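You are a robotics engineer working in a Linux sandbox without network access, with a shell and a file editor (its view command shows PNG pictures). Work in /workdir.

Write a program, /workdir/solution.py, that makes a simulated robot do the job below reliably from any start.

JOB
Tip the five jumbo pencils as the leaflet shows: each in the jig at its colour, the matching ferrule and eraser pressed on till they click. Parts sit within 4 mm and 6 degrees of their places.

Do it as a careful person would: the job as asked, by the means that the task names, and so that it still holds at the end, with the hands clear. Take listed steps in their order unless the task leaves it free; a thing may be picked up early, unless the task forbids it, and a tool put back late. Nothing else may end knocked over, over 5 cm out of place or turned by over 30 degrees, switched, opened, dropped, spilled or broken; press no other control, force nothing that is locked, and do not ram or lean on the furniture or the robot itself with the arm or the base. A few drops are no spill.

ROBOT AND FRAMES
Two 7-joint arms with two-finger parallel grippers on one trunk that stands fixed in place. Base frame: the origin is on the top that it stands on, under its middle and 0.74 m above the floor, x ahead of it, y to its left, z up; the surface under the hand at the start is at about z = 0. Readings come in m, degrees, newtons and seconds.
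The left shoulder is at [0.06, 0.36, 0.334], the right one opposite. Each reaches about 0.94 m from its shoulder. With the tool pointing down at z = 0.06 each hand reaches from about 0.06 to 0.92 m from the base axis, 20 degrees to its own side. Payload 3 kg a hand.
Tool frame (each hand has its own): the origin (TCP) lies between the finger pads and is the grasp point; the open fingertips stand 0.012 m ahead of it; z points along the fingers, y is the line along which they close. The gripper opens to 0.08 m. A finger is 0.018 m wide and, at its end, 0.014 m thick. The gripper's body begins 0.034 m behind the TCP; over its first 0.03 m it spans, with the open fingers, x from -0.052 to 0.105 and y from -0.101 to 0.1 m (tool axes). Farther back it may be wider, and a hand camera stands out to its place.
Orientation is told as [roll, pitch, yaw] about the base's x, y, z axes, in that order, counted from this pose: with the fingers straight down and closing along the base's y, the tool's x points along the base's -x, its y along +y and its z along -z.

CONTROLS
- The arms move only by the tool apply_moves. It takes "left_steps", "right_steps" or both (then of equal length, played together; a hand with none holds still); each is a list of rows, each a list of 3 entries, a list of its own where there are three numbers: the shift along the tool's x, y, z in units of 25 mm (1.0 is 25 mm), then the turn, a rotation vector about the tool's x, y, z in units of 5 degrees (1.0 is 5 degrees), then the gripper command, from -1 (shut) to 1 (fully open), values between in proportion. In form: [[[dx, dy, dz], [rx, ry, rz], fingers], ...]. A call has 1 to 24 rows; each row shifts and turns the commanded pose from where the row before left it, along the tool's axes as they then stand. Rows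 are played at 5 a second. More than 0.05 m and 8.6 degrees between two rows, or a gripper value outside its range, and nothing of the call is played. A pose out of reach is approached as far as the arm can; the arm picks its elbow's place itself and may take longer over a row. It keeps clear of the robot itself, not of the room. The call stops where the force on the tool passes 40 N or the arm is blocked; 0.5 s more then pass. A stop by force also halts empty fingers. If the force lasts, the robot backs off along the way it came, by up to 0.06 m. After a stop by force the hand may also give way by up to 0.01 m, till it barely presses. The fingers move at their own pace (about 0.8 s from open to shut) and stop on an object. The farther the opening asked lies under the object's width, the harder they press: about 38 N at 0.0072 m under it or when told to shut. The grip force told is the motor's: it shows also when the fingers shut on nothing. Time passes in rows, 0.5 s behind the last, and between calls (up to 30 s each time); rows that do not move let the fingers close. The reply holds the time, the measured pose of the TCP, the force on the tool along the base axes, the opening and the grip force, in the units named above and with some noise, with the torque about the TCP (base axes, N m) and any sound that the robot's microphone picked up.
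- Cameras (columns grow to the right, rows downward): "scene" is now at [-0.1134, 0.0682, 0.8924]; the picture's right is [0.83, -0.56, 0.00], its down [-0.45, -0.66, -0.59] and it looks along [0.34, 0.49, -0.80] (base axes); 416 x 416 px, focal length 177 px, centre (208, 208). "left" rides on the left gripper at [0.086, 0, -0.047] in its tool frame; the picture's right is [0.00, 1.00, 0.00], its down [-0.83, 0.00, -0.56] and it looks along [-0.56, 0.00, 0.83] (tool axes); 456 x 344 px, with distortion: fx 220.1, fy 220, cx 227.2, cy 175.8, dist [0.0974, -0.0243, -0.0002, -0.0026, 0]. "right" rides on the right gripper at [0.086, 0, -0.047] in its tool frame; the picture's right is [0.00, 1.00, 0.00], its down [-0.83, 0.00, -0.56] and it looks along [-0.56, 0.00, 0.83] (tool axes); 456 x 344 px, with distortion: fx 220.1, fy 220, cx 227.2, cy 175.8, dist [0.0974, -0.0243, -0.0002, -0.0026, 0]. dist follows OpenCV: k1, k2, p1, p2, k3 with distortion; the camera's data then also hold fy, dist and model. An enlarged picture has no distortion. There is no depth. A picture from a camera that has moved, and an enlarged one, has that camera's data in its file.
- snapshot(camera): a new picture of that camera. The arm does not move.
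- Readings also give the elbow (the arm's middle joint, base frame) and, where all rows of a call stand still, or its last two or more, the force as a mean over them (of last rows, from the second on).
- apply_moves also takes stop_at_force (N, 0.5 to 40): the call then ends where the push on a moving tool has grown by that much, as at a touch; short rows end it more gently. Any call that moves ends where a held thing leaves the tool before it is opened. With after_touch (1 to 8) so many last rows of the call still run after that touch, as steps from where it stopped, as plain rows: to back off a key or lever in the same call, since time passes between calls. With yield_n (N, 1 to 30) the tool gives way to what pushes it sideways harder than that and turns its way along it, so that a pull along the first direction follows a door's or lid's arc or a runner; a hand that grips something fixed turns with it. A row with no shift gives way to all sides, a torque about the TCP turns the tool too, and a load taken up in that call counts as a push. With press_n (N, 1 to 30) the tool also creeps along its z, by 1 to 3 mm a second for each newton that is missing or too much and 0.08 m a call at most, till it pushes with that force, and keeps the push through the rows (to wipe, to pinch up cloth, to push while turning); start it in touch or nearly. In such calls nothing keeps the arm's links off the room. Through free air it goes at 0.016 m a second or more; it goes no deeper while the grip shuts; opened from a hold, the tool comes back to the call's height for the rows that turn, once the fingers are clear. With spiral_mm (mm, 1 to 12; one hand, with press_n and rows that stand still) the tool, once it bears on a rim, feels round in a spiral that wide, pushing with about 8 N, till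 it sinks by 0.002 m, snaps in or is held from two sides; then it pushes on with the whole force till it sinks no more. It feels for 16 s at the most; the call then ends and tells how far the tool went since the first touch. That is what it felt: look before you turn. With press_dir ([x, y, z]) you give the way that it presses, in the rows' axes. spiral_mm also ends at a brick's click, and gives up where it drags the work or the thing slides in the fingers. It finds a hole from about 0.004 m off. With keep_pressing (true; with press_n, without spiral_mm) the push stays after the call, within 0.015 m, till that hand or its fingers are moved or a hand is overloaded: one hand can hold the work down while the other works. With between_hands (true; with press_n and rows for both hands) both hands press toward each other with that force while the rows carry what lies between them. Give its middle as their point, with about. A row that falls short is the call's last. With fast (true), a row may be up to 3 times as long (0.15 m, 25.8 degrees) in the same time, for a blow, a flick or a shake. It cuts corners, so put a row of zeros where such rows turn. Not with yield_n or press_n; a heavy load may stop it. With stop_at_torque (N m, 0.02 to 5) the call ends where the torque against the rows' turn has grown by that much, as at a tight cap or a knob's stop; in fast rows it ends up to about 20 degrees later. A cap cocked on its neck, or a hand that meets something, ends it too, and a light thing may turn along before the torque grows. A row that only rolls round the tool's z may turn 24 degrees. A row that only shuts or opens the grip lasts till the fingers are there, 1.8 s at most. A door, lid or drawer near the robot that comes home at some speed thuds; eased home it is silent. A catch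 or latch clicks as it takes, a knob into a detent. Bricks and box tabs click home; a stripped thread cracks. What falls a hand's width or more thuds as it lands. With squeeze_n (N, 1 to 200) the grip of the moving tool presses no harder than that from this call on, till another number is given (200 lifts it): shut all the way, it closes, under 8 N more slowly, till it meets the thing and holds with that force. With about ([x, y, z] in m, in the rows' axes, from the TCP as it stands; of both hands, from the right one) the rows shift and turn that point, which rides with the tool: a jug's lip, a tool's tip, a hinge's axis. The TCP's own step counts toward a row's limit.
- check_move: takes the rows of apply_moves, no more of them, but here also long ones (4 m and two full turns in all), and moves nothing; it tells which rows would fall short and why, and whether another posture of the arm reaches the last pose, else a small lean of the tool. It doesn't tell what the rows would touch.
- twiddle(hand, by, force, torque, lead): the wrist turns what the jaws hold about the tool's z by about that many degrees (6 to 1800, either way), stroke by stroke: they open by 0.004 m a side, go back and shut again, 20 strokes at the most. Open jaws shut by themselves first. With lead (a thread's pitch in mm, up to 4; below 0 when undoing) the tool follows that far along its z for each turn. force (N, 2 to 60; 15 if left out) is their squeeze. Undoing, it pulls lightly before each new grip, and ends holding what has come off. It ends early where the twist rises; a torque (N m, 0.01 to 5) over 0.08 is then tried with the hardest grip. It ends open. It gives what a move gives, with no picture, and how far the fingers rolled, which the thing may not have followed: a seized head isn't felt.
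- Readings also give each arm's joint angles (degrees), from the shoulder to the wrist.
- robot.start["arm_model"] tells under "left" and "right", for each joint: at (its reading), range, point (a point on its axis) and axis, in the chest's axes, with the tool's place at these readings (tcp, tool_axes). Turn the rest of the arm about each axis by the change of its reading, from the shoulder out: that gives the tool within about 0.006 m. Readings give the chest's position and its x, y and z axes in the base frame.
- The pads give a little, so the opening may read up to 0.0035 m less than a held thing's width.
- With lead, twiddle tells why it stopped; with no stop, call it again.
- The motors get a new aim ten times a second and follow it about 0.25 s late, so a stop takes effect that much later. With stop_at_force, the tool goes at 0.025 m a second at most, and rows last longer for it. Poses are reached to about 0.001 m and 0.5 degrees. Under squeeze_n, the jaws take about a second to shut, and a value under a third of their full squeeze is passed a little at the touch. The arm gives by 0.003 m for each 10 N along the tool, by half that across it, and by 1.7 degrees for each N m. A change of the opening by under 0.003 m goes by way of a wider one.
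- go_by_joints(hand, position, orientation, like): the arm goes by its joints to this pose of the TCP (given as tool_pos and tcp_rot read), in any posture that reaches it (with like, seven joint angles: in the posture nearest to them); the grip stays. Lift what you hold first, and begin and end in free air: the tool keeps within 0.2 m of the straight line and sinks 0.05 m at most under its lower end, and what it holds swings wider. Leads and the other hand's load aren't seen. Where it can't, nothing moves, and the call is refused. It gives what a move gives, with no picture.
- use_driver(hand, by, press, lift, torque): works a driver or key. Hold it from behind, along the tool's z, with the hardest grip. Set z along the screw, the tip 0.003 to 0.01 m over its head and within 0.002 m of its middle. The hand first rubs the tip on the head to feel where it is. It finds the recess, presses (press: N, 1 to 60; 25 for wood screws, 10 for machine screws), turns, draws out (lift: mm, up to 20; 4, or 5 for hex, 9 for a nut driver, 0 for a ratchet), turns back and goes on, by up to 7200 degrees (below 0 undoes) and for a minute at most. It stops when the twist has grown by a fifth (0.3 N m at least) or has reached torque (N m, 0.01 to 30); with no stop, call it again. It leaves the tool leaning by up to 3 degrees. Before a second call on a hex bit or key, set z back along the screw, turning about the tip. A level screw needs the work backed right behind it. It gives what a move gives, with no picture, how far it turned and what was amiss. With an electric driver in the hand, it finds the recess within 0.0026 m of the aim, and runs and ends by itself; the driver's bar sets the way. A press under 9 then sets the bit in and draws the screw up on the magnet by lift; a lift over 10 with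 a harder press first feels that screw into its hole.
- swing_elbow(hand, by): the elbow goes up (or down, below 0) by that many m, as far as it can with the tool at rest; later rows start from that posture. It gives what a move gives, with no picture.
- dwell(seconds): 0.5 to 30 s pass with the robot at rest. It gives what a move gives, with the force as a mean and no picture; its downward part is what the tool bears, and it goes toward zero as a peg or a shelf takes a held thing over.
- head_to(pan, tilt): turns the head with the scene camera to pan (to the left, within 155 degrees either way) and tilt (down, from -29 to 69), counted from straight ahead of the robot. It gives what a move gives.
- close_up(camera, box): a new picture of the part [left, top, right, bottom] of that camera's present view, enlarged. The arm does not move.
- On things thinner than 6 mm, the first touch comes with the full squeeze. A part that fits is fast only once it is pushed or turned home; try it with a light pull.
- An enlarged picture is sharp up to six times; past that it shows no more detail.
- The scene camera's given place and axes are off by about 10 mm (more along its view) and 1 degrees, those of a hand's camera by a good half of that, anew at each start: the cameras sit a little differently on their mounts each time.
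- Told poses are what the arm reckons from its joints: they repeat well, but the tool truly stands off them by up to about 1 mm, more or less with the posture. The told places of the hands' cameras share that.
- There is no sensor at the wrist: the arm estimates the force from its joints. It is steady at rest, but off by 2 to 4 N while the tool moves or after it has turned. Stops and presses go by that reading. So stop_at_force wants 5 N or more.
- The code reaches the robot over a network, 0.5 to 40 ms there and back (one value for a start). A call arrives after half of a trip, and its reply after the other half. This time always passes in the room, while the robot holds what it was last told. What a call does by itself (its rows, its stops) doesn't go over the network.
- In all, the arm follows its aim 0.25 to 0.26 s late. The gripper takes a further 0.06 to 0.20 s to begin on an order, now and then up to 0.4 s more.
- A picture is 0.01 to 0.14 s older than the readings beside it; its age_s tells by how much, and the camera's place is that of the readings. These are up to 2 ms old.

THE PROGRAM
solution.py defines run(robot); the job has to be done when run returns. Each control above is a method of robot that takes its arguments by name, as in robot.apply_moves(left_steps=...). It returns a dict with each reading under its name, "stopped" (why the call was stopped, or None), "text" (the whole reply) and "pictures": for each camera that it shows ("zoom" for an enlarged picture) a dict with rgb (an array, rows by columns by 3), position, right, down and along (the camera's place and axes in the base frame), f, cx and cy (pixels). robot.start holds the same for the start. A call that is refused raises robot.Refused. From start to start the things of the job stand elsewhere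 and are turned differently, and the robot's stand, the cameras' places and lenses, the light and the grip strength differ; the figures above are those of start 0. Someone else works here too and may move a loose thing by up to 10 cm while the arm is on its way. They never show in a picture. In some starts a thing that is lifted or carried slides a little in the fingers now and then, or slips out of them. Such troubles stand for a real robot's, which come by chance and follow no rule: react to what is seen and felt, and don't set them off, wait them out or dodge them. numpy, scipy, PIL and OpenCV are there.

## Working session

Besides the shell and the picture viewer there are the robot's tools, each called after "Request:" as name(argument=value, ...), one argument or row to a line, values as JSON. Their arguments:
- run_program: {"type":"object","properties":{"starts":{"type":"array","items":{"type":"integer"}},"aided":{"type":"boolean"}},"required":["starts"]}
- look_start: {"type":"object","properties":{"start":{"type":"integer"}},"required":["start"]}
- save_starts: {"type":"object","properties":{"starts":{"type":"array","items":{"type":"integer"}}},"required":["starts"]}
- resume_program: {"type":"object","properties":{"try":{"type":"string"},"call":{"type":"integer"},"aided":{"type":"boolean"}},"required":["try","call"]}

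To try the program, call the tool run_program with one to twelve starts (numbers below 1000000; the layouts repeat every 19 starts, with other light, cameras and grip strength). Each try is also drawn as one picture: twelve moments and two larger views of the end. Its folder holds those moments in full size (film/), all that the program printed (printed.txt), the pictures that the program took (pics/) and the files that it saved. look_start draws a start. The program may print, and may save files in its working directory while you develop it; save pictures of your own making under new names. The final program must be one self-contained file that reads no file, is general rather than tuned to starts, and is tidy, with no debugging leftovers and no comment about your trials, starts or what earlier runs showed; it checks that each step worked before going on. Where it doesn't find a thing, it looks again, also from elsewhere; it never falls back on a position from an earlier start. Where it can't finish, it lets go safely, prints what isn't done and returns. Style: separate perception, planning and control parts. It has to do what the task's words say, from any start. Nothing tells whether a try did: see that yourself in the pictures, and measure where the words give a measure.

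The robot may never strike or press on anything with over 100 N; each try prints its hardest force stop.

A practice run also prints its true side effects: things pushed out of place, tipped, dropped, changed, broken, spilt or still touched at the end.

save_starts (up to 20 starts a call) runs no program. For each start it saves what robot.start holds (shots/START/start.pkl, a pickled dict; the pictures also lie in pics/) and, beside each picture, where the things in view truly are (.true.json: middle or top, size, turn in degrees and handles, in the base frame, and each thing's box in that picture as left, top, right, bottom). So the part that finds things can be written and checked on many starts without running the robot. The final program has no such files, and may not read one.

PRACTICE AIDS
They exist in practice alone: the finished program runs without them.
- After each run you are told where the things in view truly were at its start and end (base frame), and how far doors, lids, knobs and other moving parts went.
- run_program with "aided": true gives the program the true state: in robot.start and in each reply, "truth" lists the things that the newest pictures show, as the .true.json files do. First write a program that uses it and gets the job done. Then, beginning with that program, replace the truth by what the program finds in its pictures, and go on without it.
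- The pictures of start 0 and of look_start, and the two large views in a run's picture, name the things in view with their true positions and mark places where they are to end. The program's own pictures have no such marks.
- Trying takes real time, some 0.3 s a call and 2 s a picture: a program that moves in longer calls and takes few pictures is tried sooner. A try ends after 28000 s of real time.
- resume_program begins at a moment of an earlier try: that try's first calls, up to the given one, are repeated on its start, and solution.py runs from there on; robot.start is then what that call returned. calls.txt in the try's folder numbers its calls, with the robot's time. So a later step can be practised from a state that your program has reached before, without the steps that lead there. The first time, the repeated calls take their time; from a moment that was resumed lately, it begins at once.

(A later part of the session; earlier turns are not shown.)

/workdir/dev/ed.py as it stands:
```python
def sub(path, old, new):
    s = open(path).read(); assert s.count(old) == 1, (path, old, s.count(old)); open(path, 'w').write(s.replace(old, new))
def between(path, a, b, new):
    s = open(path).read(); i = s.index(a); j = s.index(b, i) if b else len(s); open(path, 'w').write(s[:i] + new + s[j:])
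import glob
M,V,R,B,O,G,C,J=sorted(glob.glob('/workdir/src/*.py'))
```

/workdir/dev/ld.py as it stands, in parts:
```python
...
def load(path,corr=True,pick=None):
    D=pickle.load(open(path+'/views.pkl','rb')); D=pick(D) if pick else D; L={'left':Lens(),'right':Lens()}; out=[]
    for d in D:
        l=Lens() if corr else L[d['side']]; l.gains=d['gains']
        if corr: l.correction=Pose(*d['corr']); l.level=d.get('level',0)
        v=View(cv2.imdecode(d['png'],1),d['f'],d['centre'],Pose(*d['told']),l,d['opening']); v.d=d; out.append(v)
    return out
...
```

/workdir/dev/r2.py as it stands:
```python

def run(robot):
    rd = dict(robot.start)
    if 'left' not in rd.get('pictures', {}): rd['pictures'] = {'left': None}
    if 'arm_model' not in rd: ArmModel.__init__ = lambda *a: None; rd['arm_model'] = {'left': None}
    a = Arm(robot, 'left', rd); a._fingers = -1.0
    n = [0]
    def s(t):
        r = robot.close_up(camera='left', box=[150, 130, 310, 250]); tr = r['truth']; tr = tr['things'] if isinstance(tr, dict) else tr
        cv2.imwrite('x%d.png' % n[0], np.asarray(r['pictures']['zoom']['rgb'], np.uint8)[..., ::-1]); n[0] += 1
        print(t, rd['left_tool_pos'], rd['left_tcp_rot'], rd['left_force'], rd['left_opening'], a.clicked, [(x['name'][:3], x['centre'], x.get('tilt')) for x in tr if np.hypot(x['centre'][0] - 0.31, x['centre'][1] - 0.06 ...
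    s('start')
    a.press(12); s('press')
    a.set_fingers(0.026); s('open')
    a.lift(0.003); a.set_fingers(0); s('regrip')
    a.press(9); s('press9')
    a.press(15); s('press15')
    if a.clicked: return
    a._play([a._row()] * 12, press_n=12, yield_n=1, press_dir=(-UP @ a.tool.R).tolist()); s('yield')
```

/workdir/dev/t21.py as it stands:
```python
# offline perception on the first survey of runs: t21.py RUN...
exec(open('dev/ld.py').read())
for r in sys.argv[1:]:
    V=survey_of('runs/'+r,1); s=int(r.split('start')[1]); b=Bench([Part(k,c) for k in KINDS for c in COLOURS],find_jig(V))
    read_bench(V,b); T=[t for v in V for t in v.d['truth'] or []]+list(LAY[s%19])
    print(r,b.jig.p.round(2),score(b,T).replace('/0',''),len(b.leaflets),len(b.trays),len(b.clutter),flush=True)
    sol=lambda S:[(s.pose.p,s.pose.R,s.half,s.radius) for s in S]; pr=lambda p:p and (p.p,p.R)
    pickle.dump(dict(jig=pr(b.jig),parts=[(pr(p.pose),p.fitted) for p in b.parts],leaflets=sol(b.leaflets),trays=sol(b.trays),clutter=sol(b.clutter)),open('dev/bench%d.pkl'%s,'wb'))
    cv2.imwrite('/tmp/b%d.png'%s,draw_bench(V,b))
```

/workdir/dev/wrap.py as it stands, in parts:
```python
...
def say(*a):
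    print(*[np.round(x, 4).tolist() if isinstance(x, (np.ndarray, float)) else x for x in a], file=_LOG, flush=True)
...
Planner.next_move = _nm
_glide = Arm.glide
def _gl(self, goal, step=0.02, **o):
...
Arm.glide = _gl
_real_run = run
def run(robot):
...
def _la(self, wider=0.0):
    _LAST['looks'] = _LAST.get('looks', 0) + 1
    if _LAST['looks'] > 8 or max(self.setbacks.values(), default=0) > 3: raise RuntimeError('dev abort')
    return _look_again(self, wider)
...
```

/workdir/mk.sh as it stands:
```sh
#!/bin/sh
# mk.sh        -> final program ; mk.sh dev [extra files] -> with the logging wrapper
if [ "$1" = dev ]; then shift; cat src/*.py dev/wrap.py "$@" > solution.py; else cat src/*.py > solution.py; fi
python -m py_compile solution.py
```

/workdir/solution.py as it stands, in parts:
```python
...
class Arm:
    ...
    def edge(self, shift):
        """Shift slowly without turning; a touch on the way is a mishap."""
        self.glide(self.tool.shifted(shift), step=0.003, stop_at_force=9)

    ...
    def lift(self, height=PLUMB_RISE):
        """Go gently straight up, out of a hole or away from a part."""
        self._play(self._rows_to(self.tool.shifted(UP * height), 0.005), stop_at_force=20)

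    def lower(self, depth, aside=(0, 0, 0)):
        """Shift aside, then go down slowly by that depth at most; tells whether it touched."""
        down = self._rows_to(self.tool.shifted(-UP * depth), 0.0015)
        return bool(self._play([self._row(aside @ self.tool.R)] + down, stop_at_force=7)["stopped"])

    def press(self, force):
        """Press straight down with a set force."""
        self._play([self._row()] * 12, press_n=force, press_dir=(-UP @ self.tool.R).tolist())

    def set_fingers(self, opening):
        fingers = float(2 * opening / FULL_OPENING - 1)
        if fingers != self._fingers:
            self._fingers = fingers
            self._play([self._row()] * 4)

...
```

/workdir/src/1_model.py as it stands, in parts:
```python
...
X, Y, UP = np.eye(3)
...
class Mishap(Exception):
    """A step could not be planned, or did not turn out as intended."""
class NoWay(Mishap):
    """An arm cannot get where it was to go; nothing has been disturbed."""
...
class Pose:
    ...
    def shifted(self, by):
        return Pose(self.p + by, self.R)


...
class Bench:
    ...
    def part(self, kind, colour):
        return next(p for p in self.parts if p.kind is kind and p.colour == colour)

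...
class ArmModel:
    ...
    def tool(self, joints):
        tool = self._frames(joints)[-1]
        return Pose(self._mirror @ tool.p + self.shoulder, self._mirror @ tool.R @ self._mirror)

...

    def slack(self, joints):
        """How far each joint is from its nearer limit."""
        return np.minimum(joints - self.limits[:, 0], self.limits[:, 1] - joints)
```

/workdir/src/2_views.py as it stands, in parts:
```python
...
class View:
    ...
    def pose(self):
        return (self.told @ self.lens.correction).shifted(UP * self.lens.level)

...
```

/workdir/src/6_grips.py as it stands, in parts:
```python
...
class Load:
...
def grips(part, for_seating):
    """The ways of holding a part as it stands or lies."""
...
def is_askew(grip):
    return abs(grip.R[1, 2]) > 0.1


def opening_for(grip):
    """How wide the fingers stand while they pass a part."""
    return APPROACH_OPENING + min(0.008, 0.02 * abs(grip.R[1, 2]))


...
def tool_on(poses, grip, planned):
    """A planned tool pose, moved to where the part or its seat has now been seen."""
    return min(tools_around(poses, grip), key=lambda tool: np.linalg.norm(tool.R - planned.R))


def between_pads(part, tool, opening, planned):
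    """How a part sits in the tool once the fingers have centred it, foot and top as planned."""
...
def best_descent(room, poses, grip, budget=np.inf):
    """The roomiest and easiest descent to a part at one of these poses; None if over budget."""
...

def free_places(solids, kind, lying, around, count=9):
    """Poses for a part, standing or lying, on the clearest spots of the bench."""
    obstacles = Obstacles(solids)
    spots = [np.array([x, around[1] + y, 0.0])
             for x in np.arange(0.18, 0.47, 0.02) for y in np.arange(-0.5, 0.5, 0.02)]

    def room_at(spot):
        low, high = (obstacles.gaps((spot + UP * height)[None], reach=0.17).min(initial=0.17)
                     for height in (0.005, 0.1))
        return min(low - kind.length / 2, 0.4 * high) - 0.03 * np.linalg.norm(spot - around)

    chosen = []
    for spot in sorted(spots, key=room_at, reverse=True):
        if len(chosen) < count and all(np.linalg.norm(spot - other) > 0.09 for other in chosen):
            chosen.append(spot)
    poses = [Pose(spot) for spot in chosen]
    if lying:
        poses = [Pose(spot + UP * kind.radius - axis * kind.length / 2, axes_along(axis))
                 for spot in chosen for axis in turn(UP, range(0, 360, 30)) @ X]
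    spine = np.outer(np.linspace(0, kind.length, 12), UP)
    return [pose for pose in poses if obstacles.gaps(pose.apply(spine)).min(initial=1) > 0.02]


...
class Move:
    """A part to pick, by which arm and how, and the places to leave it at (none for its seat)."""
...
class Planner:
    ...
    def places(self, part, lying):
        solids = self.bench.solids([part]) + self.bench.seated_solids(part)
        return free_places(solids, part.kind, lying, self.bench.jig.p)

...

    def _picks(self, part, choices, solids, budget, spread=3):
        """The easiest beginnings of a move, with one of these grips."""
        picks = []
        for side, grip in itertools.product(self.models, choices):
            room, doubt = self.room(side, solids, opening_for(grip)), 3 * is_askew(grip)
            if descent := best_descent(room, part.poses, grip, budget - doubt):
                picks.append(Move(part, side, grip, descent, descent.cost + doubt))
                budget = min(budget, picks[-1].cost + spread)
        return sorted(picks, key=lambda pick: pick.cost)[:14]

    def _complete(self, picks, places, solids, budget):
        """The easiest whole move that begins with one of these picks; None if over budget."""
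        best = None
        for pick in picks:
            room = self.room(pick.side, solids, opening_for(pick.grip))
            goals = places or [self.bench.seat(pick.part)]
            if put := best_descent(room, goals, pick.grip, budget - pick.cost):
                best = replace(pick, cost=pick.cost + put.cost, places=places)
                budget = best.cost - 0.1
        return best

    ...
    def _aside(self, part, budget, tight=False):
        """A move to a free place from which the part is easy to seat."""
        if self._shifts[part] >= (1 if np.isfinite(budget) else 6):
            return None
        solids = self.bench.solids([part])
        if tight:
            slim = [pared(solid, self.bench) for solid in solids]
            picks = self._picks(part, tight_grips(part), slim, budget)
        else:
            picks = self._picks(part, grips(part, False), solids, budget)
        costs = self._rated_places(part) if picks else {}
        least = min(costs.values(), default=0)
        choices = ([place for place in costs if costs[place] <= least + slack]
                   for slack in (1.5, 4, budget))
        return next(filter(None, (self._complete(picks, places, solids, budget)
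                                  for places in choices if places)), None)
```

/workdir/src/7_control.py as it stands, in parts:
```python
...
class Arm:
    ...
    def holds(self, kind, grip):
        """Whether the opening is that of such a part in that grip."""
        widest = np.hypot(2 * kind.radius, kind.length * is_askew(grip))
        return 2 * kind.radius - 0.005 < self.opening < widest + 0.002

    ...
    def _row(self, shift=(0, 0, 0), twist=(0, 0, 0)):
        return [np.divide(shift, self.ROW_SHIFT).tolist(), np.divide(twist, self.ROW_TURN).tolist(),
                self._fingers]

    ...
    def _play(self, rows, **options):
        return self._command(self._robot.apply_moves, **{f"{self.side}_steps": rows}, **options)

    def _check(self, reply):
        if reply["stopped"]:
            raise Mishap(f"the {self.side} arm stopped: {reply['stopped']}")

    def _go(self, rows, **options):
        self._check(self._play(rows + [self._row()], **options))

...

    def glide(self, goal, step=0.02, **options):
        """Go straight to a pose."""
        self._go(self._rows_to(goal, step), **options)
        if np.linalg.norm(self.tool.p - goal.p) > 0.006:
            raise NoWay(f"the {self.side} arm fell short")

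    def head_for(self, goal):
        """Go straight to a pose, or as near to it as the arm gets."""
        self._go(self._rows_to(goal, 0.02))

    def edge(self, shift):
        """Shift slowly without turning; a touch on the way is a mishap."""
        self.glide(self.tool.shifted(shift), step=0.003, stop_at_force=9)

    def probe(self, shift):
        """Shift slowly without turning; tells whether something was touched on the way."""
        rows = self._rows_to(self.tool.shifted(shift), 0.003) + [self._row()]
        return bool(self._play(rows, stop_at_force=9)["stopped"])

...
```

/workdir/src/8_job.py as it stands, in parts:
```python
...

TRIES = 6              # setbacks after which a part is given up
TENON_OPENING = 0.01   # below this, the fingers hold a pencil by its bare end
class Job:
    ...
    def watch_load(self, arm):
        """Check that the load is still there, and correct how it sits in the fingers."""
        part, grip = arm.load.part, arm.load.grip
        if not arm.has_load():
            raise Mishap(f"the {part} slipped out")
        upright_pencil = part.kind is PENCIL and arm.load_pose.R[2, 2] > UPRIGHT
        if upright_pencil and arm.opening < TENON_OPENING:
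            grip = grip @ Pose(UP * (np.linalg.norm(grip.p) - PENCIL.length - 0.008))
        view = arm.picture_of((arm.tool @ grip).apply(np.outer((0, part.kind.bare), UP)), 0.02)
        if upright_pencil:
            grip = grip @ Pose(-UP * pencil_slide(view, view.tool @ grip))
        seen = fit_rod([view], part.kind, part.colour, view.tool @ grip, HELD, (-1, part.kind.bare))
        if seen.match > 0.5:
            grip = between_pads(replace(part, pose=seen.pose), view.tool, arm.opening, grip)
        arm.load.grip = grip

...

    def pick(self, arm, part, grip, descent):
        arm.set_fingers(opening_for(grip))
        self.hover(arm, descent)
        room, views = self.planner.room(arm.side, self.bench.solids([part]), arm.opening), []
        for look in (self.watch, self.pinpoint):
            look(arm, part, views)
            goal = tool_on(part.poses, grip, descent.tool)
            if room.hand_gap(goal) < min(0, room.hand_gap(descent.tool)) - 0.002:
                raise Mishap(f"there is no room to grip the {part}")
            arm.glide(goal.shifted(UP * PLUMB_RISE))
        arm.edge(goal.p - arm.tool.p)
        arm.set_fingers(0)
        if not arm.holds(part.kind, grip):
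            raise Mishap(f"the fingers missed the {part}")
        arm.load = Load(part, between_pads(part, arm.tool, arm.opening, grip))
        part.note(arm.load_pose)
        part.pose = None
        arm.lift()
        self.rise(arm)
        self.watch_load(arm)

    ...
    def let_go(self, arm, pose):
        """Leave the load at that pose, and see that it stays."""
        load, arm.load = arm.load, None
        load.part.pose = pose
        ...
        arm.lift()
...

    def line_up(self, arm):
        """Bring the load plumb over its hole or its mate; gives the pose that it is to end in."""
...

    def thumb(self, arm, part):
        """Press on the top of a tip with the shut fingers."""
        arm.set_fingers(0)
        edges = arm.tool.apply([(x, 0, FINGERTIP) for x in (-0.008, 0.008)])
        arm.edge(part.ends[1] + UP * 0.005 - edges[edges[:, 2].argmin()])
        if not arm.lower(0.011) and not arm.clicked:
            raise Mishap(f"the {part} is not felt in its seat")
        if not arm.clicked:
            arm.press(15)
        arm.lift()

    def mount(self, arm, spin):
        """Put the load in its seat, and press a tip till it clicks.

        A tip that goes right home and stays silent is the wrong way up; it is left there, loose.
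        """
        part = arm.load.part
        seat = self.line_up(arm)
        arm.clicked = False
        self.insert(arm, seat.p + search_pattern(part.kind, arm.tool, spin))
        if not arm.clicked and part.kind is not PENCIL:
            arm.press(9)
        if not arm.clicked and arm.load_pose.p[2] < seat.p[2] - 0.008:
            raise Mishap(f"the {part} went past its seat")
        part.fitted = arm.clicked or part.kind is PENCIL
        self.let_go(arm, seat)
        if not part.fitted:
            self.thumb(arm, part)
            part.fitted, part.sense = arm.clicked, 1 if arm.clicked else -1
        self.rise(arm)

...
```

Request:
resume_program(
  try="031_start62",
  call=1516,
  aided=true,
)

```text
start 62: the program ran to its end; ended at 1611 s after 12 calls; force stops 0; side effects: pt ferrule red is still touched; pt eraser red is still touched; picture: runs/033_start62/film.png
truly, at the start (base frame, m): jumbo pencil middle [0.201, 0.196, 0.077], turned -43.0 degrees; leaflet middle [0.584, 0.057, 0.133], turned -89.0 degrees; tip board middle [0.298, -0.291, 0.006], turned -71.0 degrees; jumbo pencil block middle [0.279, 0.227, 0.016], turned -68.0 degrees; leaflet middle [0.609, -0.62, 0.133], turned -90.0 degrees; cutter board middle [0.27, -0.45, 0.012], turned -90.0 degrees
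truly, at the end (base frame, m): jumbo pencil middle [0.304, 0.065, 0.075], turned -35.0 degrees; jumbo pencil middle [0.305, 0.018, 0.075], turned -35.0 degrees; jumbo pencil middle [0.305, -0.03, 0.075], turned 20.0 degrees; jumbo pencil middle [0.305, -0.078, 0.075], turned 73.0 degrees; jumbo pencil middle [0.305, -0.126, 0.075], turned 95.0 degrees; ferrule middle [0.304, 0.065, 0.145], turned -98.0 degrees; eraser plug middle [0.305, 0.065, 0.156], turned -161.0 degrees; ferrule middle [0.305, 0.018, 0.145], turned -69.0 degrees; eraser plug middle [0.305, 0.018, 0.156], turned 27.0 degrees; ferrule middle [0.305, -0.03, 0.145], turned -14.0 degrees; eraser plug middle [0.305, -0.03, 0.156], turned 0.0 degrees; ferrule middle [0.305, -0.078, 0.145], turned -1.0 degrees; eraser plug middle [0.305, -0.078, 0.156], turned 115.0 degrees; ferrule middle [0.305, -0.126, 0.145], turned -1.0 degrees; jumbo pencil block middle [0.279, 0.227, 0.016], turned -68.0 degrees; leaflet middle [0.584, 0.057, 0.133], turned -89.0 degrees
start [0.3142, 0.0711, 0.1674] [0.3, 62.6, 30.1] [-0.1, -0.5, 2.9] 0.0094 False [('jum', [0.305, 0.066, 0.075], 0), ('fer', [0.305, 0.066, 0.145], 0), ('era', [0.305, 0.066, 0.16], 1)]
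press [0.3149, 0.0709, 0.1669] [0.0, 62.8, 29.8] [-1.1, -0.1, 12.2] 0.0094 False [('jum', [0.305, 0.066, 0.075], 0), ('fer', [0.305, 0.066, 0.145], 1), ('era', [0.306, 0.066, 0.159], 1)]
open [0.315, 0.0711, 0.1674] [0.0, 62.9, 29.9] [-1.0, -0.3, -0.4] 0.0264 False [('jum', [0.305, 0.066, 0.075], 0), ('fer', [0.305, 0.066, 0.145], 0), ('era', [0.305, 0.066, 0.157], 0)]
regrip [0.3138, 0.071, 0.1664] [-0.4, 62.4, 29.5] [0.8, 0.7, 0.5] 0.0094 False [('jum', [0.304, 0.066, 0.075], 1), ('fer', [0.304, 0.065, 0.145], 1), ('era', [0.304, 0.065, 0.158], 1)]
press9 [0.314, 0.0715, 0.1647] [-0.7, 62.5, 29.3] [1.7, 0.9, 9.8] 0.0096 True [('jum', [0.304, 0.066, 0.075], 0), ('fer', [0.304, 0.065, 0.145], 0), ('era', [0.304, 0.066, 0.156], 3)]
press15 [0.3145, 0.071, 0.1645] [-0.4, 62.7, 29.7] [1.2, 0.8, 13.0] 0.0096 True [('jum', [0.304, 0.065, 0.075], 1), ('fer', [0.304, 0.065, 0.145], 0), ('era', [0.305, 0.065, 0.156], 3)]
```

```bash
cd /workdir && python - <<'EOF'
s=open('dev/r2.py').read()
i=s.index("    s('start')")
s=s[:i]+'''    s('start')
    a.press(9); s('press')
    a.set_fingers(0.026); s('open')
    a.lift(); a.set_fingers(0); s('shut')
    a.edge(np.array([0.3092, 0.0687, 0.185]) - rd['left_tool_pos']); s('over')
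    a.lower(0.011); s('touch')
    a.press(9); s('press9')
    a.press(15); s('press15')
    a.press(22); s('press22')
'''
open('dev/r3.py','w').write(s)
EOF
cat src/*.py dev/r3.py > solution.py
```

```text
(no output)
```

Request:
resume_program(
  try="031_start62",
  call=1516,
  aided=true,
)

```text
start 62: the program ran to its end; ended at 1619 s after 18 calls; force stops 0; side effects: pt eraser red is still touched; picture: runs/034_start62/film.png
truly, at the start (base frame, m): jumbo pencil middle [0.201, 0.196, 0.077], turned -43.0 degrees; leaflet middle [0.584, 0.057, 0.133], turned -89.0 degrees; tip board middle [0.298, -0.291, 0.006], turned -71.0 degrees; jumbo pencil block middle [0.279, 0.227, 0.016], turned -68.0 degrees; leaflet middle [0.609, -0.62, 0.133], turned -90.0 degrees; cutter board middle [0.27, -0.45, 0.012], turned -90.0 degrees
truly, at the end (base frame, m): jumbo pencil middle [0.305, 0.066, 0.075], turned -44.0 degrees; jumbo pencil middle [0.305, 0.018, 0.075], turned -35.0 degrees; jumbo pencil middle [0.305, -0.03, 0.075], turned 20.0 degrees; jumbo pencil middle [0.305, -0.078, 0.075], turned 73.0 degrees; jumbo pencil middle [0.305, -0.126, 0.075], turned 95.0 degrees; ferrule middle [0.306, 0.066, 0.145], turned -107.0 degrees; eraser plug middle [0.306, 0.066, 0.156], turned -162.0 degrees; ferrule middle [0.305, 0.018, 0.145], turned -69.0 degrees; eraser plug middle [0.305, 0.018, 0.156], turned 27.0 degrees; ferrule middle [0.305, -0.03, 0.145], turned -14.0 degrees; eraser plug middle [0.305, -0.03, 0.156], turned 0.0 degrees; ferrule middle [0.305, -0.078, 0.145], turned -1.0 degrees; eraser plug middle [0.305, -0.078, 0.156], turned 115.0 degrees; ferrule middle [0.305, -0.126, 0.145], turned -1.0 degrees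; jumbo pencil block middle [0.279, 0.227, 0.016], turned -68.0 degrees; leaflet middle [0.584, 0.057, 0.133], turned -89.0 degrees
start [0.3142, 0.0711, 0.1674] [0.3, 62.6, 30.1] [-0.1, -0.5, 2.9] 0.0094 False [('jum', [0.305, 0.066, 0.075], 0), ('fer', [0.305, 0.066, 0.145], 0), ('era', [0.305, 0.066, 0.16], 1)]
press [0.3141, 0.071, 0.1669] [0.0, 62.8, 29.9] [-0.9, 0.4, 9.8] 0.0094 False [('jum', [0.305, 0.066, 0.075], 0), ('fer', [0.305, 0.066, 0.145], 0), ('era', [0.305, 0.066, 0.159], 1)]
open [0.3142, 0.0711, 0.1674] [0.1, 62.8, 29.9] [-0.9, 0.1, 0.1] 0.0264 False [('jum', [0.305, 0.066, 0.075], 0), ('fer', [0.305, 0.066, 0.145], 0), ('era', [0.304, 0.066, 0.157], 0)]
shut [0.3135, 0.0715, 0.1949] [0.0, 62.8, 29.9] [0.5, -1.0, -0.7] 0.0 False [('jum', [0.305, 0.066, 0.075], 0), ('fer', [0.305, 0.066, 0.145], 0), ('era', [0.304, 0.066, 0.157], 0)]
over [0.3093, 0.0689, 0.1844] [0.0, 62.8, 29.9] [0.1, 1.1, -0.1] 0.0 False [('jum', [0.305, 0.066, 0.075], 0), ('fer', [0.305, 0.066, 0.145], 0), ('era', [0.304, 0.066, 0.157], 0)]
touch [0.3096, 0.0682, 0.18] [0.0, 62.8, 29.9] [0.1, -0.5, 1.5] 0.0 True [('jum', [0.304, 0.066, 0.075], 0), ('fer', [0.304, 0.066, 0.145], 0), ('era', [0.304, 0.066, 0.156], 0)]
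press9 [0.3102, 0.068, 0.1796] [-0.2, 62.9, 29.7] [-1.3, -1.2, 9.4] 0.0 True [('jum', [0.305, 0.066, 0.075], 0), ('fer', [0.305, 0.066, 0.145], 0), ('era', [0.305, 0.066, 0.156], 0)]
press15 [0.3105, 0.0678, 0.1794] [-0.4, 63.1, 29.6] [0.3, -0.8, 17.0] 0.0 True [('jum', [0.305, 0.066, 0.075], 0), ('fer', [0.305, 0.065, 0.145], 0), ('era', [0.305, 0.065, 0.156], 0)]
press22 [0.3111, 0.0681, 0.1792] [-0.5, 62.9, 29.5] [1.1, -0.5, 20.2] 0.0 True [('jum', [0.305, 0.066, 0.075], 0), ('fer', [0.306, 0.066, 0.145], 0), ('era', [0.306, 0.066, 0.156], 0)]
```

```bash
cd /workdir && cp -r src /tmp/src_before_032 && python - <<'EOF'
exec(open('dev/ed.py').read())
between(J,'    def thumb(self','    def mount(self','''    def press_afresh(self, arm, part, grip):
        """Take a new hold of a tip that has settled loose in its seat, and press it again."""
        self.grasp(arm, part, grip, tool_on(part.poses, grip, arm.tool).shifted(UP * 0.001))
        arm.press(11)
        part.fitted, part.sense = arm.clicked, 1 if arm.clicked else -1
        self.let_go(arm, part.pose)

''')
sub(J,'''        part = arm.load.part
        seat = self.line_up(arm)
''','''        part, grip = arm.load.part, arm.load.grip
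        seat = self.line_up(arm)
''')
sub(J,'''            self.thumb(arm, part)
            part.fitted, part.sense = arm.clicked, 1 if arm.clicked else -1
''','''            self.press_afresh(arm, part, grip)
''')
sub(J,'''        arm.edge(goal.p - arm.tool.p)
        arm.set_fingers(0)
        if not arm.holds(part.kind, grip):
            raise Mishap(f"the fingers missed the {part}")
        arm.load = Load(part, between_pads(part, arm.tool, arm.opening, grip))
''','''        self.grasp(arm, part, grip, goal)
''')
sub(J,'''    def pick(self''','''    def grasp(self, arm, part, grip, goal):
        arm.edge(goal.p - arm.tool.p)
        arm.set_fingers(0)
        if not arm.holds(part.kind, grip):
            raise Mishap(f"the fingers missed the {part}")
        arm.load = Load(part, between_pads(part, arm.tool, arm.opening, grip))

    def pick(self''')
sub(J,'TRIES = 6 ','TRIES = 9 ')
between(C,'    def glide(self','    def head_for','''    def glide(self, goal):
        """Go straight to a pose."""
        self.head_for(goal)
        if np.linalg.norm(self.tool.p - goal.p) > 0.006:
            raise NoWay(f"the {self.side} arm fell short")

''')
between(C,'    def edge(self','    def probe','''    def edge(self, shift):
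        """Shift slowly without turning; it is a mishap to be stopped before the very end."""
        goal = self.tool.p + shift
        allowance = 0.003 if self.probe(shift) else 0.006
        if np.linalg.norm(self.tool.p - goal) > allowance:
            raise Mishap(f"the {self.side} hand was stopped on its way down")

''')
sub(C,'''    def _go(self, rows, **options):
        self._check(self._play(rows + [self._row()], **options))''','''    def _go(self, rows):
        self._check(self._play(rows + [self._row()]))''')
sub(G,'''def free_places(solids, kind, lying, around, count=9):
    """Poses for a part, standing or lying, on the clearest spots of the bench."""''','''def free_places(solids, kind, lying, around, models, count=7):
    """Poses for a part, standing or lying, on the clearest spots within each arm's reach."""''')
sub(G,'''    for spot in sorted(spots, key=room_at, reverse=True):
        if len(chosen) < count and all(np.linalg.norm(spot - other) > 0.09 for other in chosen):
            chosen.append(spot)
''','''    for spot in sorted(spots, key=room_at, reverse=True):
        wanted = any(arm.is_handy(spot) and sum(map(arm.is_handy, chosen)) < count for arm in models)
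        if wanted and all(np.linalg.norm(spot - other) > 0.09 for other in chosen):
            chosen.append(spot)
''')
sub(G,'lying, self.bench.jig.p)','lying, self.bench.jig.p, self.models.values())')
sub(M,'''    def slack(self, joints):''','''    def is_handy(self, spot):
        """Whether a spot on the bench is within easy reach."""
        return 0.25 < np.linalg.norm((spot - self.shoulder)[:2]) < 0.66

    def slack(self, joints):''')
between(G,'    def _picks(self','    def _complete','''    def _picks(self, part, choices, solids, budget, spread=3):
        """Each arm's easiest beginnings of a move, with one of these grips."""
        easiest = []
        for side in self.models:
            picks, limit = [], budget
            for grip in choices:
                room, doubt = self.room(side, solids, opening_for(grip)), 3 * is_askew(grip)
                if descent := best_descent(room, part.poses, grip, limit - doubt):
                    picks.append(Move(part, side, grip, descent, descent.cost + doubt))
                    limit = min(limit, picks[-1].cost + spread)
            easiest += sorted(picks, key=lambda pick: pick.cost)[:14]
        return sorted(easiest, key=lambda pick: pick.cost)

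''')
sub(G,'else 6):','else 9):')
s=open('dev/wrap.py').read()
i=s.index('_glide = Arm.glide'); j=s.index('_real_run = run')
s=s[:i]+'''_edge = Arm.edge
def _ed(self, shift):
    goal = self.tool.p + shift; _edge(self, shift)
    say('   edge off', np.round((self.tool.p - goal) * 1000, 1), 'was', np.round(-shift * 1000, 1))
Arm.edge = _ed
'''+s[j:]
s=s.replace("_LAST['looks'] > 8 or max(self.setbacks.values(), default=0) > 3","_LAST['looks'] > 12 or max(self.setbacks.values(), default=0) > 6")
open('dev/wrap.py','w').write(s)
EOF
awk 'length>100{print FILENAME": "FNR}' src/*.py; grep -n "glide(.*step\|glide(.*stop" src/*.py; ./mk.sh; ls runs/031_start57/*.pkl; time python dev/t8.py runs/031_start57/bench4.pkl
```

```text
src/6_grips.py: 155
runs/031_start57/bench1.pkl
runs/031_start57/bench2.pkl
runs/031_start57/bench3.pkl
runs/031_start57/bench4.pkl
runs/031_start57/views.pkl
runs/031_start57/bench4.pkl 13s be:R -99/12 7.2->ASIDE[0.37 0.16]askew, be:L 60/35 7.4, be:L -120/-42 4.5->ASIDE[0.19 0.87], be:L 180/48 5.1
real	0m14.101s
user	0m13.441s
sys	0m0.748s
```

```bash
cd /workdir && python - <<'EOF'
exec(open('dev/ed.py').read())
sub(G,'''        wanted = any(arm.is_handy(spot) and sum(map(arm.is_handy, chosen)) < count for arm in models)
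        if wanted and all(np.linalg.norm(spot - other) > 0.09 for other in chosen):
''','''        if all(np.linalg.norm(spot - other) > 0.09 for other in chosen) and any(
                arm.is_handy(spot) and sum(map(arm.is_handy, chosen)) < count for arm in models):
''')
EOF
./mk.sh; ls /tmp/030_start*_1.pkl runs/031*/bench1.pkl; (time python dev/t8.py /tmp/030_start*_1.pkl) > /tmp/a.txt 2>&1 & python dev/t8.py runs/031*/bench1.pkl > /tmp/b.txt 2>&1; wait; cat /tmp/a.txt /tmp/b.txt | cut -c1-700
```

```text
/tmp/030_start34_1.pkl
/tmp/030_start57_1.pkl
/tmp/030_start58_1.pkl
/tmp/030_start62_1.pkl
/tmp/030_start68_1.pkl
/tmp/030_start70_1.pkl
/tmp/030_start74_1.pkl
/tmp/030_start75_1.pkl
runs/031_start23/bench1.pkl
runs/031_start34/bench1.pkl
runs/031_start46/bench1.pkl
runs/031_start57/bench1.pkl
runs/031_start60/bench1.pkl
runs/031_start62/bench1.pkl
runs/031_start74/bench1.pkl
runs/031_start75/bench1.pkl
/tmp/030_start34_1.pkl 58s gf:L 95/0 2.6->ASIDE[ 0.45 -0.2 ], pe:R 60/46 10.7->ASIDE[ 0.42 -0.28], rp:R 170/-12 1.4, yp:R 90/-12 2.4, gp:R 150/-12 0.7, bp:L -70/46 4.2, pp:R 140/-12 1.6, rf:L 10/25 3.8, yf:L -170/-12 3.7, gf:R 0/42 4.7, gf:L 0/72 5.4->ASIDE[ 0.45 -0.18], gf:L -150/35 4.8, bf:R 150/0 4.4, pf:L 130/-25 4.3, re:L 170/-25 2.1, ye:L -40/12 1.9, ge:L 140/-12 4.6, be:R 20/12 1.4, pe:R -20/12 1.8
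/tmp/030_start57_1.pkl 93s gf:R -30/25 4.2->ASIDE[0.46 0.15], re:L -90/46 6.5->ASIDE[0.4  0.71], rf:R 140/0 1.3->ASIDE[0.46 0.09], ge:L 70/38 5.1->ASIDE[0.36 0.85], rp:L 20/12 1.7, yp:L 160/38 3.0, gp:L -30/25 2.8, bp:L 160/38 3.2, pp:L 30/38 2.6, rf:L -160/-12 3.1, yf:L -150/-25 4.2, gf:L 170/-25 3.7, bf:L -90/46 6.6, pf:R 88/35 6.2, pf:L 150/-55 4.2->ASIDE[0.21 0.87], pf:L 0/-18 4.3, re:L 30/25 1.9, ye:L -20/12 3.6, ge:L 30/25 2.9, be:L -60/25 6.3, pe:R 180/-25 3.9
/tmp/030_start58_1.pkl 57s ye:L -94/11 2.9->ASIDE[0.39 0.44], rp:R 180/0 1.3, yp:R 160/-12 0.9, gp:L 20/12 0.6, bp:R -150/0 0.8, pp:R -30/12 0.9, rf:L -40/25 5.4, yf:L -80/12 1.9, gf:L 110/12 2.0, bf:L 180/0 2.3, pf:L -110/0 4.6, re:R 140/-12 1.8, ye:L 0/48 3.8, ye:L 120/-42 5.4->ASIDE[0.41 0.43], ye:L -60/48 4.9, ge:L -130/-25 3.8, be:R 0/12 1.6, pe:L -120/-12 2.5
/tmp/030_start62_1.pkl 79s gf:L 98/12 2.7->ASIDE[0.39 0.45], pf:L -10/0 4.8->ASIDE[ 0.44 -0.21], rp:R 10/12 1.0, yp:R 150/-12 3.8, gp:R 50/0 0.7, bp:R 170/-12 1.6, pp:R 170/-12 1.2, rf:L 150/12 2.5, yf:L 20/0 1.6, gf:L 30/48 3.8, gf:L 120/-42 5.3->ASIDE[0.4  0.46], gf:L 90/48 4.7, bf:L 110/-25 2.7, pf:L 0/0 1.6, re:R 40/12 2.0, ye:L -120/0 2.2, ge:L -130/12 2.6, be:L -140/38 6.1, pe:R 90/51 5.9
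/tmp/030_start68_1.pkl 50s bf:L -90/-25 6.3->ASIDE[0.4  0.48], rp:R 180/-12 0.8, yp:R 150/-25 3.3, gp:R 120/-12 0.6, bp:R 150/0 1.1, pp:R -30/12 0.9, rf:L 40/25 3.3, yf:R -90/0 2.5, gf:L 90/-12 4.9, bf:L -150/-12 1.7, pf:L -10/0 1.9, re:R 40/38 4.7, ye:L 30/0 2.1, ge:L -30/12 1.5, be:L -90/-12 1.7, pe:R 170/-25 3.0
/tmp/030_start70_1.pkl 55s gf:L -67/0 3.3->ASIDE[0.4  0.49], rp:R 170/-12 2.5, yp:R 100/-25 4.1, gp:R 140/-12 0.8, bp:L -70/46 4.6, pp:R 150/-25 2.1, rf:R 50/38 6.2, yf:L -70/12 3.3, gf:L 60/35 4.4, gf:L 120/-42 7.4->ASIDE[0.41 0.5 ], gf:L 0/42 4.0, bf:L 100/0 2.8, pf:L 0/12 2.1, re:L -70/12 1.9, ye:L -90/-25 5.5, ge:L 90/-12 5.5, be:L -80/12 2.2, pe:L -140/12 2.2
/tmp/030_start74_1.pkl 68s bf:R 90/54 8.7->ASIDE[ 0.46 -0.23], ye:R 0/53 14.3->ASIDE[ 0.46 -0.33], rp:L 170/-12 0.8, yp:R 160/0 0.9, gp:L 150/-12 0.6, bp:R 170/12 1.0, pp:L 150/-25 1.0, rf:R 50/38 5.4, yf:L 0/0 2.3, gf:L -110/-12 3.6, bf:L 180/12 1.9, pf:L -110/0 5.3, re:L -140/12 4.2, ye:R 170/-12 1.4, ge:L -120/0 2.3, be:L -130/12 2.3, pe:L -100/12 2.2
/tmp/030_start75_1.pkl 44s rp:R 170/0 0.7, yp:R 150/12 1.0, gp:L -80/12 1.0, bp:R 170/12 1.4, pp:L -20/12 0.7, rf:L -30/-12 3.2, yf:L 30/0 1.7, gf:R 30/12 5.2, bf:R 0/38 6.7, pf:L 10/-12 5.3, re:L -40/0 1.6, ye:L -160/-12 3.7, ge:L 180/-12 1.8, be:R 10/12 2.3, pe:L -160/-12 1.7

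real	8m28.189s
user	8m10.860s
sys	0m14.204s
runs/031_start23/bench1.pkl 69s rf:L -150/-25 3.6->ASIDE[0.38 0.26], rp:R 0/12 1.0, yp:R 70/0 1.5, gp:R 0/12 0.8, bp:R -120/12 2.0, pp:R -10/12 2.4, rf:R 180/0 1.9, yf:R 180/-25 4.3, gf:R 60/25 5.2, bf:L -140/-25 6.8, pf:L -110/0 5.3, re:L -10/-12 3.3, ye:L 90/-12 1.7, ge:L -130/-12 2.0, be:R 80/12 2.0, pe:L -120/-12 6.0
runs/031_start34/bench1.pkl 56s gf:L 95/0 2.5->ASIDE[ 0.45 -0.2 ], pe:L 70/38 11.8->ASIDE[0.42 0.5 ], rp:R 170/-12 1.4, yp:R 90/-12 2.4, gp:R 150/-12 0.7, bp:L -70/46 4.2, pp:R 140/-12 1.6, rf:L 10/25 3.8, yf:L -170/-12 3.7, gf:R 0/42 4.7, gf:R 180/-55 5.1->ASIDE[ 0.45 -0.2 ], gf:L 150/18 5.6, bf:R 150/0 4.4, pf:L 130/-25 4.4, re:L 170/-25 2.1, ye:L -40/12 1.9, ge:L 140/-12 4.6, be:R 20/12 1.4, pe:L 70/12 1.5
runs/031_start46/bench1.pkl 56s pe:R 0/51 14.1->ASIDE[0.46 0.35], rp:R -160/0 0.8, yp:R -120/12 1.1, gp:L 160/-12 0.5, bp:L -10/12 2.0, pp:L -50/12 1.3, rf:L -120/0 2.7, yf:L -10/-12 2.2, gf:R 0/25 5.8, bf:L -130/-25 4.7, pf:R -90/38 6.7, re:L 20/0 1.5, ye:L -100/-12 3.7, ge:R 80/0 4.2, be:R 120/25 3.2, pe:L 0/12 1.4
runs/031_start57/bench1.pkl 98s gf:R -30/25 4.2->ASIDE[0.46 0.15], re:L -90/46 6.5->ASIDE[0.4  0.71], rf:R 140/0 1.3->ASIDE[0.46 0.09], ge:L 70/38 5.1->ASIDE[0.36 0.85], rp:L 20/12 1.7, yp:L 160/38 3.0, gp:L -30/25 2.8, bp:L 160/38 3.2, pp:L 30/38 2.6, rf:L -160/-12 3.1, yf:L -150/-25 4.2, gf:L 170/-25 3.7, bf:L -90/46 6.5, pf:R 88/27 6.3, pf:L 150/-55 4.2->ASIDE[0.21 0.87], pf:L 0/-18 4.3, re:L 30/25 1.9, ye:L -20/12 3.6, ge:L 30/25 2.9, be:L -60/25 6.4, pe:R 180/-25 3.8
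runs/031_start60/bench1.pkl 48s rp:R 30/-12 1.3, yp:R 150/-25 5.2, gp:L 0/12 0.8, bp:R 160/-12 2.7, pp:R 120/-12 0.8, rf:L -120/-25 3.6, yf:R 90/-25 2.8, gf:L -20/12 1.5, bf:R 90/38 5.6, pf:L -100/0 3.4, re:R 50/12 1.6, ye:L 110/-12 3.9, ge:R -140/0 2.0, be:L -30/0 6.3, pe:L 150/-12 2.6
runs/031_start62/bench1.pkl 78s gf:L 98/12 2.7->ASIDE[0.39 0.45], pf:L -10/0 4.9->ASIDE[ 0.44 -0.09], rp:R 10/12 1.0, yp:R 170/-25 3.8, gp:R 50/0 0.7, bp:R 170/-12 1.6, pp:R 170/-12 1.2, rf:L 150/12 2.5, yf:L 20/0 1.6, gf:L 30/48 3.8, gf:L 120/-42 5.3->ASIDE[0.4  0.46], gf:L 90/48 4.7, bf:L 110/-25 2.7, pf:L -20/0 2.0, re:R 40/12 2.0, ye:L -120/0 2.2, ge:L -130/12 2.6, be:L -140/38 6.0, pe:R 80/51 5.8
runs/031_start74/bench1.pkl 67s bf:R 90/54 8.7->ASIDE[ 0.46 -0.23], ye:R 0/53 14.2->ASIDE[ 0.46 -0.33], rp:L 170/-12 0.8, yp:R 160/0 0.9, gp:L 150/-12 0.6, bp:R 170/12 1.0, pp:L 150/-25 1.0, rf:R 50/38 5.4, yf:L 0/0 2.3, gf:L -110/-12 3.6, bf:L 180/12 1.9, pf:L -110/0 5.2, re:L -140/12 4.1, ye:R 170/-12 1.4, ge:L -120/0 2.3, be:L -130/12 2.3, pe:L -100/12 2.1
runs/031_start75/bench1.pkl 61s bf:L 40/38 4.1->ASIDE[0.46 0.4 ], rp:R 170/0 0.7, yp:R 150/12 1.0, gp:L -80/12 1.0, bp:R 170/12 1.4, pp:L -20/12 0.7, rf:L -30/-12 3.2, yf:L 30/0 1.7, gf:R 30/12 5.2, bf:L 40/12 1.6, pf:L 10/-12 5.3, re:L -40/0 1.6, ye:L -160/-12 3.7, ge:L 180/-12 1.8, be:R 10/12 2.3, pe:L -160/-12 1.7
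```

View /workdir/start0/pics/000_scene.png

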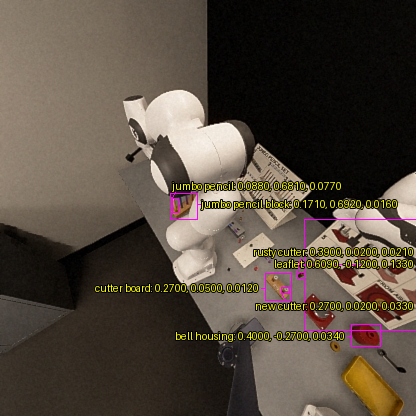

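```bash
cd /workdir && ./mk.sh dev && python dev/t21.py 023_start63 | tail -3
```

```text
023_start63 [ 0.3   0.07 -0.  ] rp 2.4 yp 1.8 gp 2.4 bp 2.0 pp 1.9 rf 2.2 yf 2.6 gf 2.4 bf 2.3 pf 2.4 re 1.5 ye 2.1 ge 1.5 be 2.1 pe 1.7 4 2 6
```

Request:
run_program(
  starts=[76,77,78,79,80,81,82,83],
  aided=false,
)

```text
start 76: the program ran to its end; ended at 1199 s after 1115 calls; force stops 0; side effects: none; picture: runs/035_start76/film.png
truly, at the start (base frame, m): jumbo pencil middle [0.213, 0.697, 0.077], turned -83.0 degrees; jumbo pencil middle [0.088, 0.681, 0.077], turned -58.0 degrees; jumbo pencil middle [0.255, 0.702, 0.077], turned -33.0 degrees; jumbo pencil middle [0.13, 0.686, 0.077], turned -8.0 degrees; jumbo pencil middle [0.171, 0.692, 0.077], turned 17.0 degrees; ferrule middle [0.376, 0.428, 0.009], turned -179.0 degrees; eraser plug middle [0.428, 0.467, 0.011], turned -176.0 degrees; eraser plug middle [0.225, 0.453, 0.011], turned 116.0 degrees; jumbo pencil block middle [0.171, 0.692, 0.016], turned -83.0 degrees; leaflet middle [0.609, -0.12, 0.133], turned -90.0 degrees; rusty cutter middle [0.39, 0.02, 0.021], turned -90.0 degrees; new cutter middle [0.27, 0.08, 0.033], turned -90.0 degrees; new cutter middle [0.27, 0.02, 0.033], turned -90.0 degrees; cutter board middle [0.27, 0.05, 0.012], turned -90.0 degrees; tip board middle [0.305, 0.245, 0.006], turned -90.0 degrees
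truly, at the end (base frame, m): jumbo pencil middle [0.304, 0.566, 0.075], turned -52.0 degrees; jumbo pencil middle [0.305, 0.519, 0.075], turned 132.0 degrees; jumbo pencil middle [0.306, 0.47, 0.075], turned -63.0 degrees; jumbo pencil middle [0.306, 0.422, 0.075], turned 169.0 degrees; jumbo pencil middle [0.306, 0.374, 0.075], turned 175.0 degrees; ferrule middle [0.304, 0.519, 0.145], turned -139.0 degrees; eraser plug middle [0.304, 0.519, 0.156], turned -85.0 degrees; eraser plug middle [0.306, 0.47, 0.156], turned 37.0 degrees
Trying again: the purple pencil did not go home
Setback: the yellow ferrule is not where it was
All five pencils stand in the jig with their ferrules and erasers clicked on.

start 77: the program ran to its end; ended at 1460 s after 1593 calls; force stops 0; side effects: none; picture: runs/035_start77/film.png
truly, at the start (base frame, m): jumbo pencil middle [0.379, 0.249, 0.077], turned -81.0 degrees; jumbo pencil middle [0.255, 0.23, 0.077], turned -56.0 degrees; jumbo pencil middle [0.421, 0.256, 0.077], turned -31.0 degrees; jumbo pencil middle [0.296, 0.236, 0.077], turned -6.0 degrees; jumbo pencil middle [0.338, 0.243, 0.077], turned 19.0 degrees; ferrule middle [0.425, -0.293, 0.009], turned -144.0 degrees; eraser plug middle [0.441, -0.241, 0.011], turned 57.0 degrees; leaflet middle [0.61, 0.077, 0.133], turned -88.0 degrees; jumbo pencil block middle [0.338, 0.243, 0.016], turned -81.0 degrees; tip board middle [0.305, -0.205, 0.006], turned -90.0 degrees; leaflet middle [0.609, -0.57, 0.133], turned -90.0 degrees; cutter board middle [0.27, -0.4, 0.012], turned -90.0 degrees
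truly, at the end (base frame, m): jumbo pencil middle [0.305, 0.02, 0.075], turned -150.0 degrees; new cutter middle [0.27, -0.43, 0.033], turned -90.0 degrees
Setback: the red eraser is not where it was
Setback: the left arm stopped: stopped (left hand): the held thing left the tool; the commanded pose is now the measured one
Setback: the left arm stopped: stopped in row 9 (left hand): the held thing left the tool; the commanded pose is now the measured one
Setback: the left arm stopped: stopped in row 7 (left hand): the held thing left the tool; the commanded pose is now the measured one
Setback: the right arm stopped: stopped (right hand): the held thing left the tool; the commanded pose is now the measured one
All five pencils stand in the jig with their ferrules and erasers clicked on.

start 78: the program ran to its end; ended at 1031 s after 999 calls; force stops 0; side effects: none; picture: runs/035_start78/film.png
truly, at the start (base frame, m): jumbo pencil middle [0.2, 0.265, 0.077], turned -95.0 degrees; jumbo pencil middle [0.236, 0.244, 0.077], turned -45.0 degrees; jumbo pencil middle [0.273, 0.223, 0.077], turned -20.0 degrees; leaflet middle [0.541, 0.096, 0.133], turned -94.0 degrees; tip board middle [0.255, -0.205, 0.006], turned -90.0 degrees; jumbo pencil block middle [0.273, 0.223, 0.016], turned -120.0 degrees
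truly, at the end (base frame, m): 
Setback: the blue ferrule is not where it was
All five pencils stand in the jig with their ferrules and erasers clicked on.

start 79: the program ran to its end; ended at 1303 s after 1249 calls; force stops 0; side effects: none; picture: runs/035_start79/film.png
truly, at the start (base frame, m): jumbo pencil middle [0.351, 0.281, 0.077], turned -89.0 degrees; jumbo pencil middle [0.225, 0.278, 0.077], turned -64.0 degrees; jumbo pencil middle [0.393, 0.282, 0.077], turned -39.0 degrees; jumbo pencil middle [0.267, 0.279, 0.077], turned -14.0 degrees; jumbo pencil middle [0.309, 0.28, 0.077], turned 11.0 degrees; ferrule middle [0.594, -0.122, 0.009], turned 50.0 degrees; leaflet middle [0.569, 0.16, 0.133], turned -97.0 degrees; jumbo pencil block middle [0.309, 0.28, 0.016], turned -89.0 degrees; leaflet middle [0.609, -0.52, 0.133], turned -90.0 degrees; cutter board middle [0.27, -0.35, 0.012], turned -90.0 degrees
truly, at the end (base frame, m): bell housing middle [0.4, -0.67, 0.034], turned -90.0 degrees
Trying again: the yellow ferrule did not go home
Trying again: the yellow ferrule did not go home
Trying again: the yellow ferrule did not go home
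Setback: the yellow ferrule did not go home
Setback: the left arm stopped: stopped in row 3 (left hand): the held thing left the tool; the commanded pose is now the measured one
All five pencils stand in the jig with their ferrules and erasers clicked on.

start 80: the program ran to its end; ended at 1318 s after 1349 calls; force stops 0; side effects: none; picture: runs/035_start80/film.png
truly, at the start (base frame, m): jumbo pencil middle [0.128, 0.118, 0.077], turned -30.0 degrees; jumbo pencil middle [0.163, 0.142, 0.077], turned 20.0 degrees; eraser plug middle [0.479, -0.368, 0.011], turned -145.0 degrees; leaflet middle [0.526, -0.023, 0.133], turned -89.0 degrees; rusty cutter middle [0.39, -0.47, 0.021], turned -90.0 degrees; rusty cutter middle [0.39, -0.53, 0.021], turned -90.0 degrees; leaflet middle [0.609, -0.67, 0.133], turned -90.0 degrees; tip board middle [0.305, -0.305, 0.006], turned -90.0 degrees; cutter board middle [0.27, -0.5, 0.012], turned -90.0 degrees
truly, at the end (base frame, m): new cutter middle [0.27, -0.53, 0.033], turned -90.0 degrees; new cutter middle [0.27, -0.47, 0.033], turned -90.0 degrees; rusty cutter middle [0.39, -0.53, 0.021], turned -90.0 degrees
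Setback: the blue ferrule slipped out
Trying again: no free way for the arm
Setback: the blue ferrule slipped out
Trying again: the blue pencil is not where it was
Setback: the green eraser slipped out
All five pencils stand in the jig with their ferrules and erasers clicked on.

start 81: the program ran to its end; ended at 982 s after 884 calls; force stops 0; side effects: none; picture: runs/035_start81/film.png
truly, at the start (base frame, m): jumbo pencil middle [0.318, 0.242, 0.077], turned -68.0 degrees; jumbo pencil middle [0.201, 0.196, 0.077], turned -43.0 degrees; jumbo pencil middle [0.357, 0.258, 0.077], turned -18.0 degrees; jumbo pencil middle [0.24, 0.211, 0.077], turned 7.0 degrees; jumbo pencil middle [0.279, 0.227, 0.077], turned 32.0 degrees; eraser plug middle [0.409, -0.051, 0.011], turned 4.0 degrees; ferrule middle [0.411, -0.144, 0.009], turned 51.0 degrees; leaflet middle [0.584, 0.057, 0.133], turned -89.0 degrees; jumbo pencil block middle [0.279, 0.227, 0.016], turned -68.0 degrees; tip board middle [0.298, -0.291, 0.006], turned -71.0 degrees
truly, at the end (base frame, m): jumbo pencil middle [0.305, 0.066, 0.075], turned -45.0 degrees; jumbo pencil middle [0.305, -0.125, 0.075], turned 94.0 degrees; new cutter middle [0.27, -0.48, 0.033], turned -90.0 degrees; new cutter middle [0.27, -0.42, 0.033], turned -90.0 degrees
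All five pencils stand in the jig with their ferrules and erasers clicked on.

start 82: the program ran to its end; ended at 965 s after 957 calls; force stops 0; side effects: none; picture: runs/035_start82/film.png
truly, at the start (base frame, m): jumbo pencil middle [0.405, 0.278, 0.077], turned -116.0 degrees; jumbo pencil middle [0.291, 0.332, 0.077], turned -91.0 degrees; jumbo pencil middle [0.443, 0.26, 0.077], turned -66.0 degrees; jumbo pencil middle [0.329, 0.314, 0.077], turned -41.0 degrees; jumbo pencil middle [0.367, 0.296, 0.077], turned -16.0 degrees; ferrule middle [0.434, 0.03, 0.009], turned 53.0 degrees; leaflet middle [0.591, -0.054, 0.133], turned -81.0 degrees; jumbo pencil block middle [0.367, 0.296, 0.016], turned -116.0 degrees
truly, at the end (base frame, m): jumbo pencil middle [0.305, 0.166, 0.075], turned -130.0 degrees; jumbo pencil middle [0.305, 0.071, 0.075], turned -147.0 degrees; jumbo pencil middle [0.304, 0.023, 0.075], turned -42.0 degrees; jumbo pencil middle [0.304, -0.026, 0.075], turned 67.0 degrees; ferrule middle [0.304, 0.118, 0.145], turned 133.0 degrees; bell housing middle [0.4, -0.67, 0.034], turned -90.0 degrees
Setback: the yellow eraser is not where it was
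All five pencils stand in the jig with their ferrules and erasers clicked on.

start 83: the program ran to its end; ended at 1226 s after 1100 calls; force stops 0; side effects: none; picture: runs/035_start83/film.png
truly, at the start (base frame, m): jumbo pencil middle [0.319, 0.62, 0.077], turned -78.0 degrees; jumbo pencil middle [0.36, 0.629, 0.077], turned -28.0 degrees; eraser plug middle [0.49, 0.132, 0.011], turned 132.0 degrees; ferrule middle [0.388, 0.32, 0.009], turned 85.0 degrees; eraser plug middle [0.558, 0.174, 0.011], turned 172.0 degrees; eraser plug middle [0.356, 0.232, 0.011], turned 121.0 degrees; leaflet middle [0.566, 0.419, 0.133], turned -94.0 degrees; rusty cutter middle [0.39, -0.02, 0.021], turned -90.0 degrees; jumbo pencil block middle [0.277, 0.612, 0.016], turned -78.0 degrees; rusty cutter middle [0.39, -0.08, 0.021], turned -90.0 degrees; leaflet middle [0.609, -0.22, 0.133], turned -90.0 degrees; tip board middle [0.301, 0.139, 0.006], turned -91.0 degrees; cutter board middle [0.27, -0.05, 0.012], turned -90.0 degrees
truly, at the end (base frame, m): jumbo pencil middle [0.306, 0.466, 0.075], turned -131.0 degrees; jumbo pencil middle [0.305, 0.371, 0.075], turned -81.0 degrees; jumbo pencil middle [0.305, 0.322, 0.075], turned -64.0 degrees; ferrule middle [0.304, 0.418, 0.145], turned -146.0 degrees; eraser plug middle [0.306, 0.273, 0.156], turned 71.0 degrees; jumbo pencil block middle [0.277, 0.612, 0.016], turned -78.0 degrees
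Setback: the green eraser is not where it was
Trying again: the left arm strays from its way
All five pencils stand in the jig with their ferrules and erasers clicked on.
```

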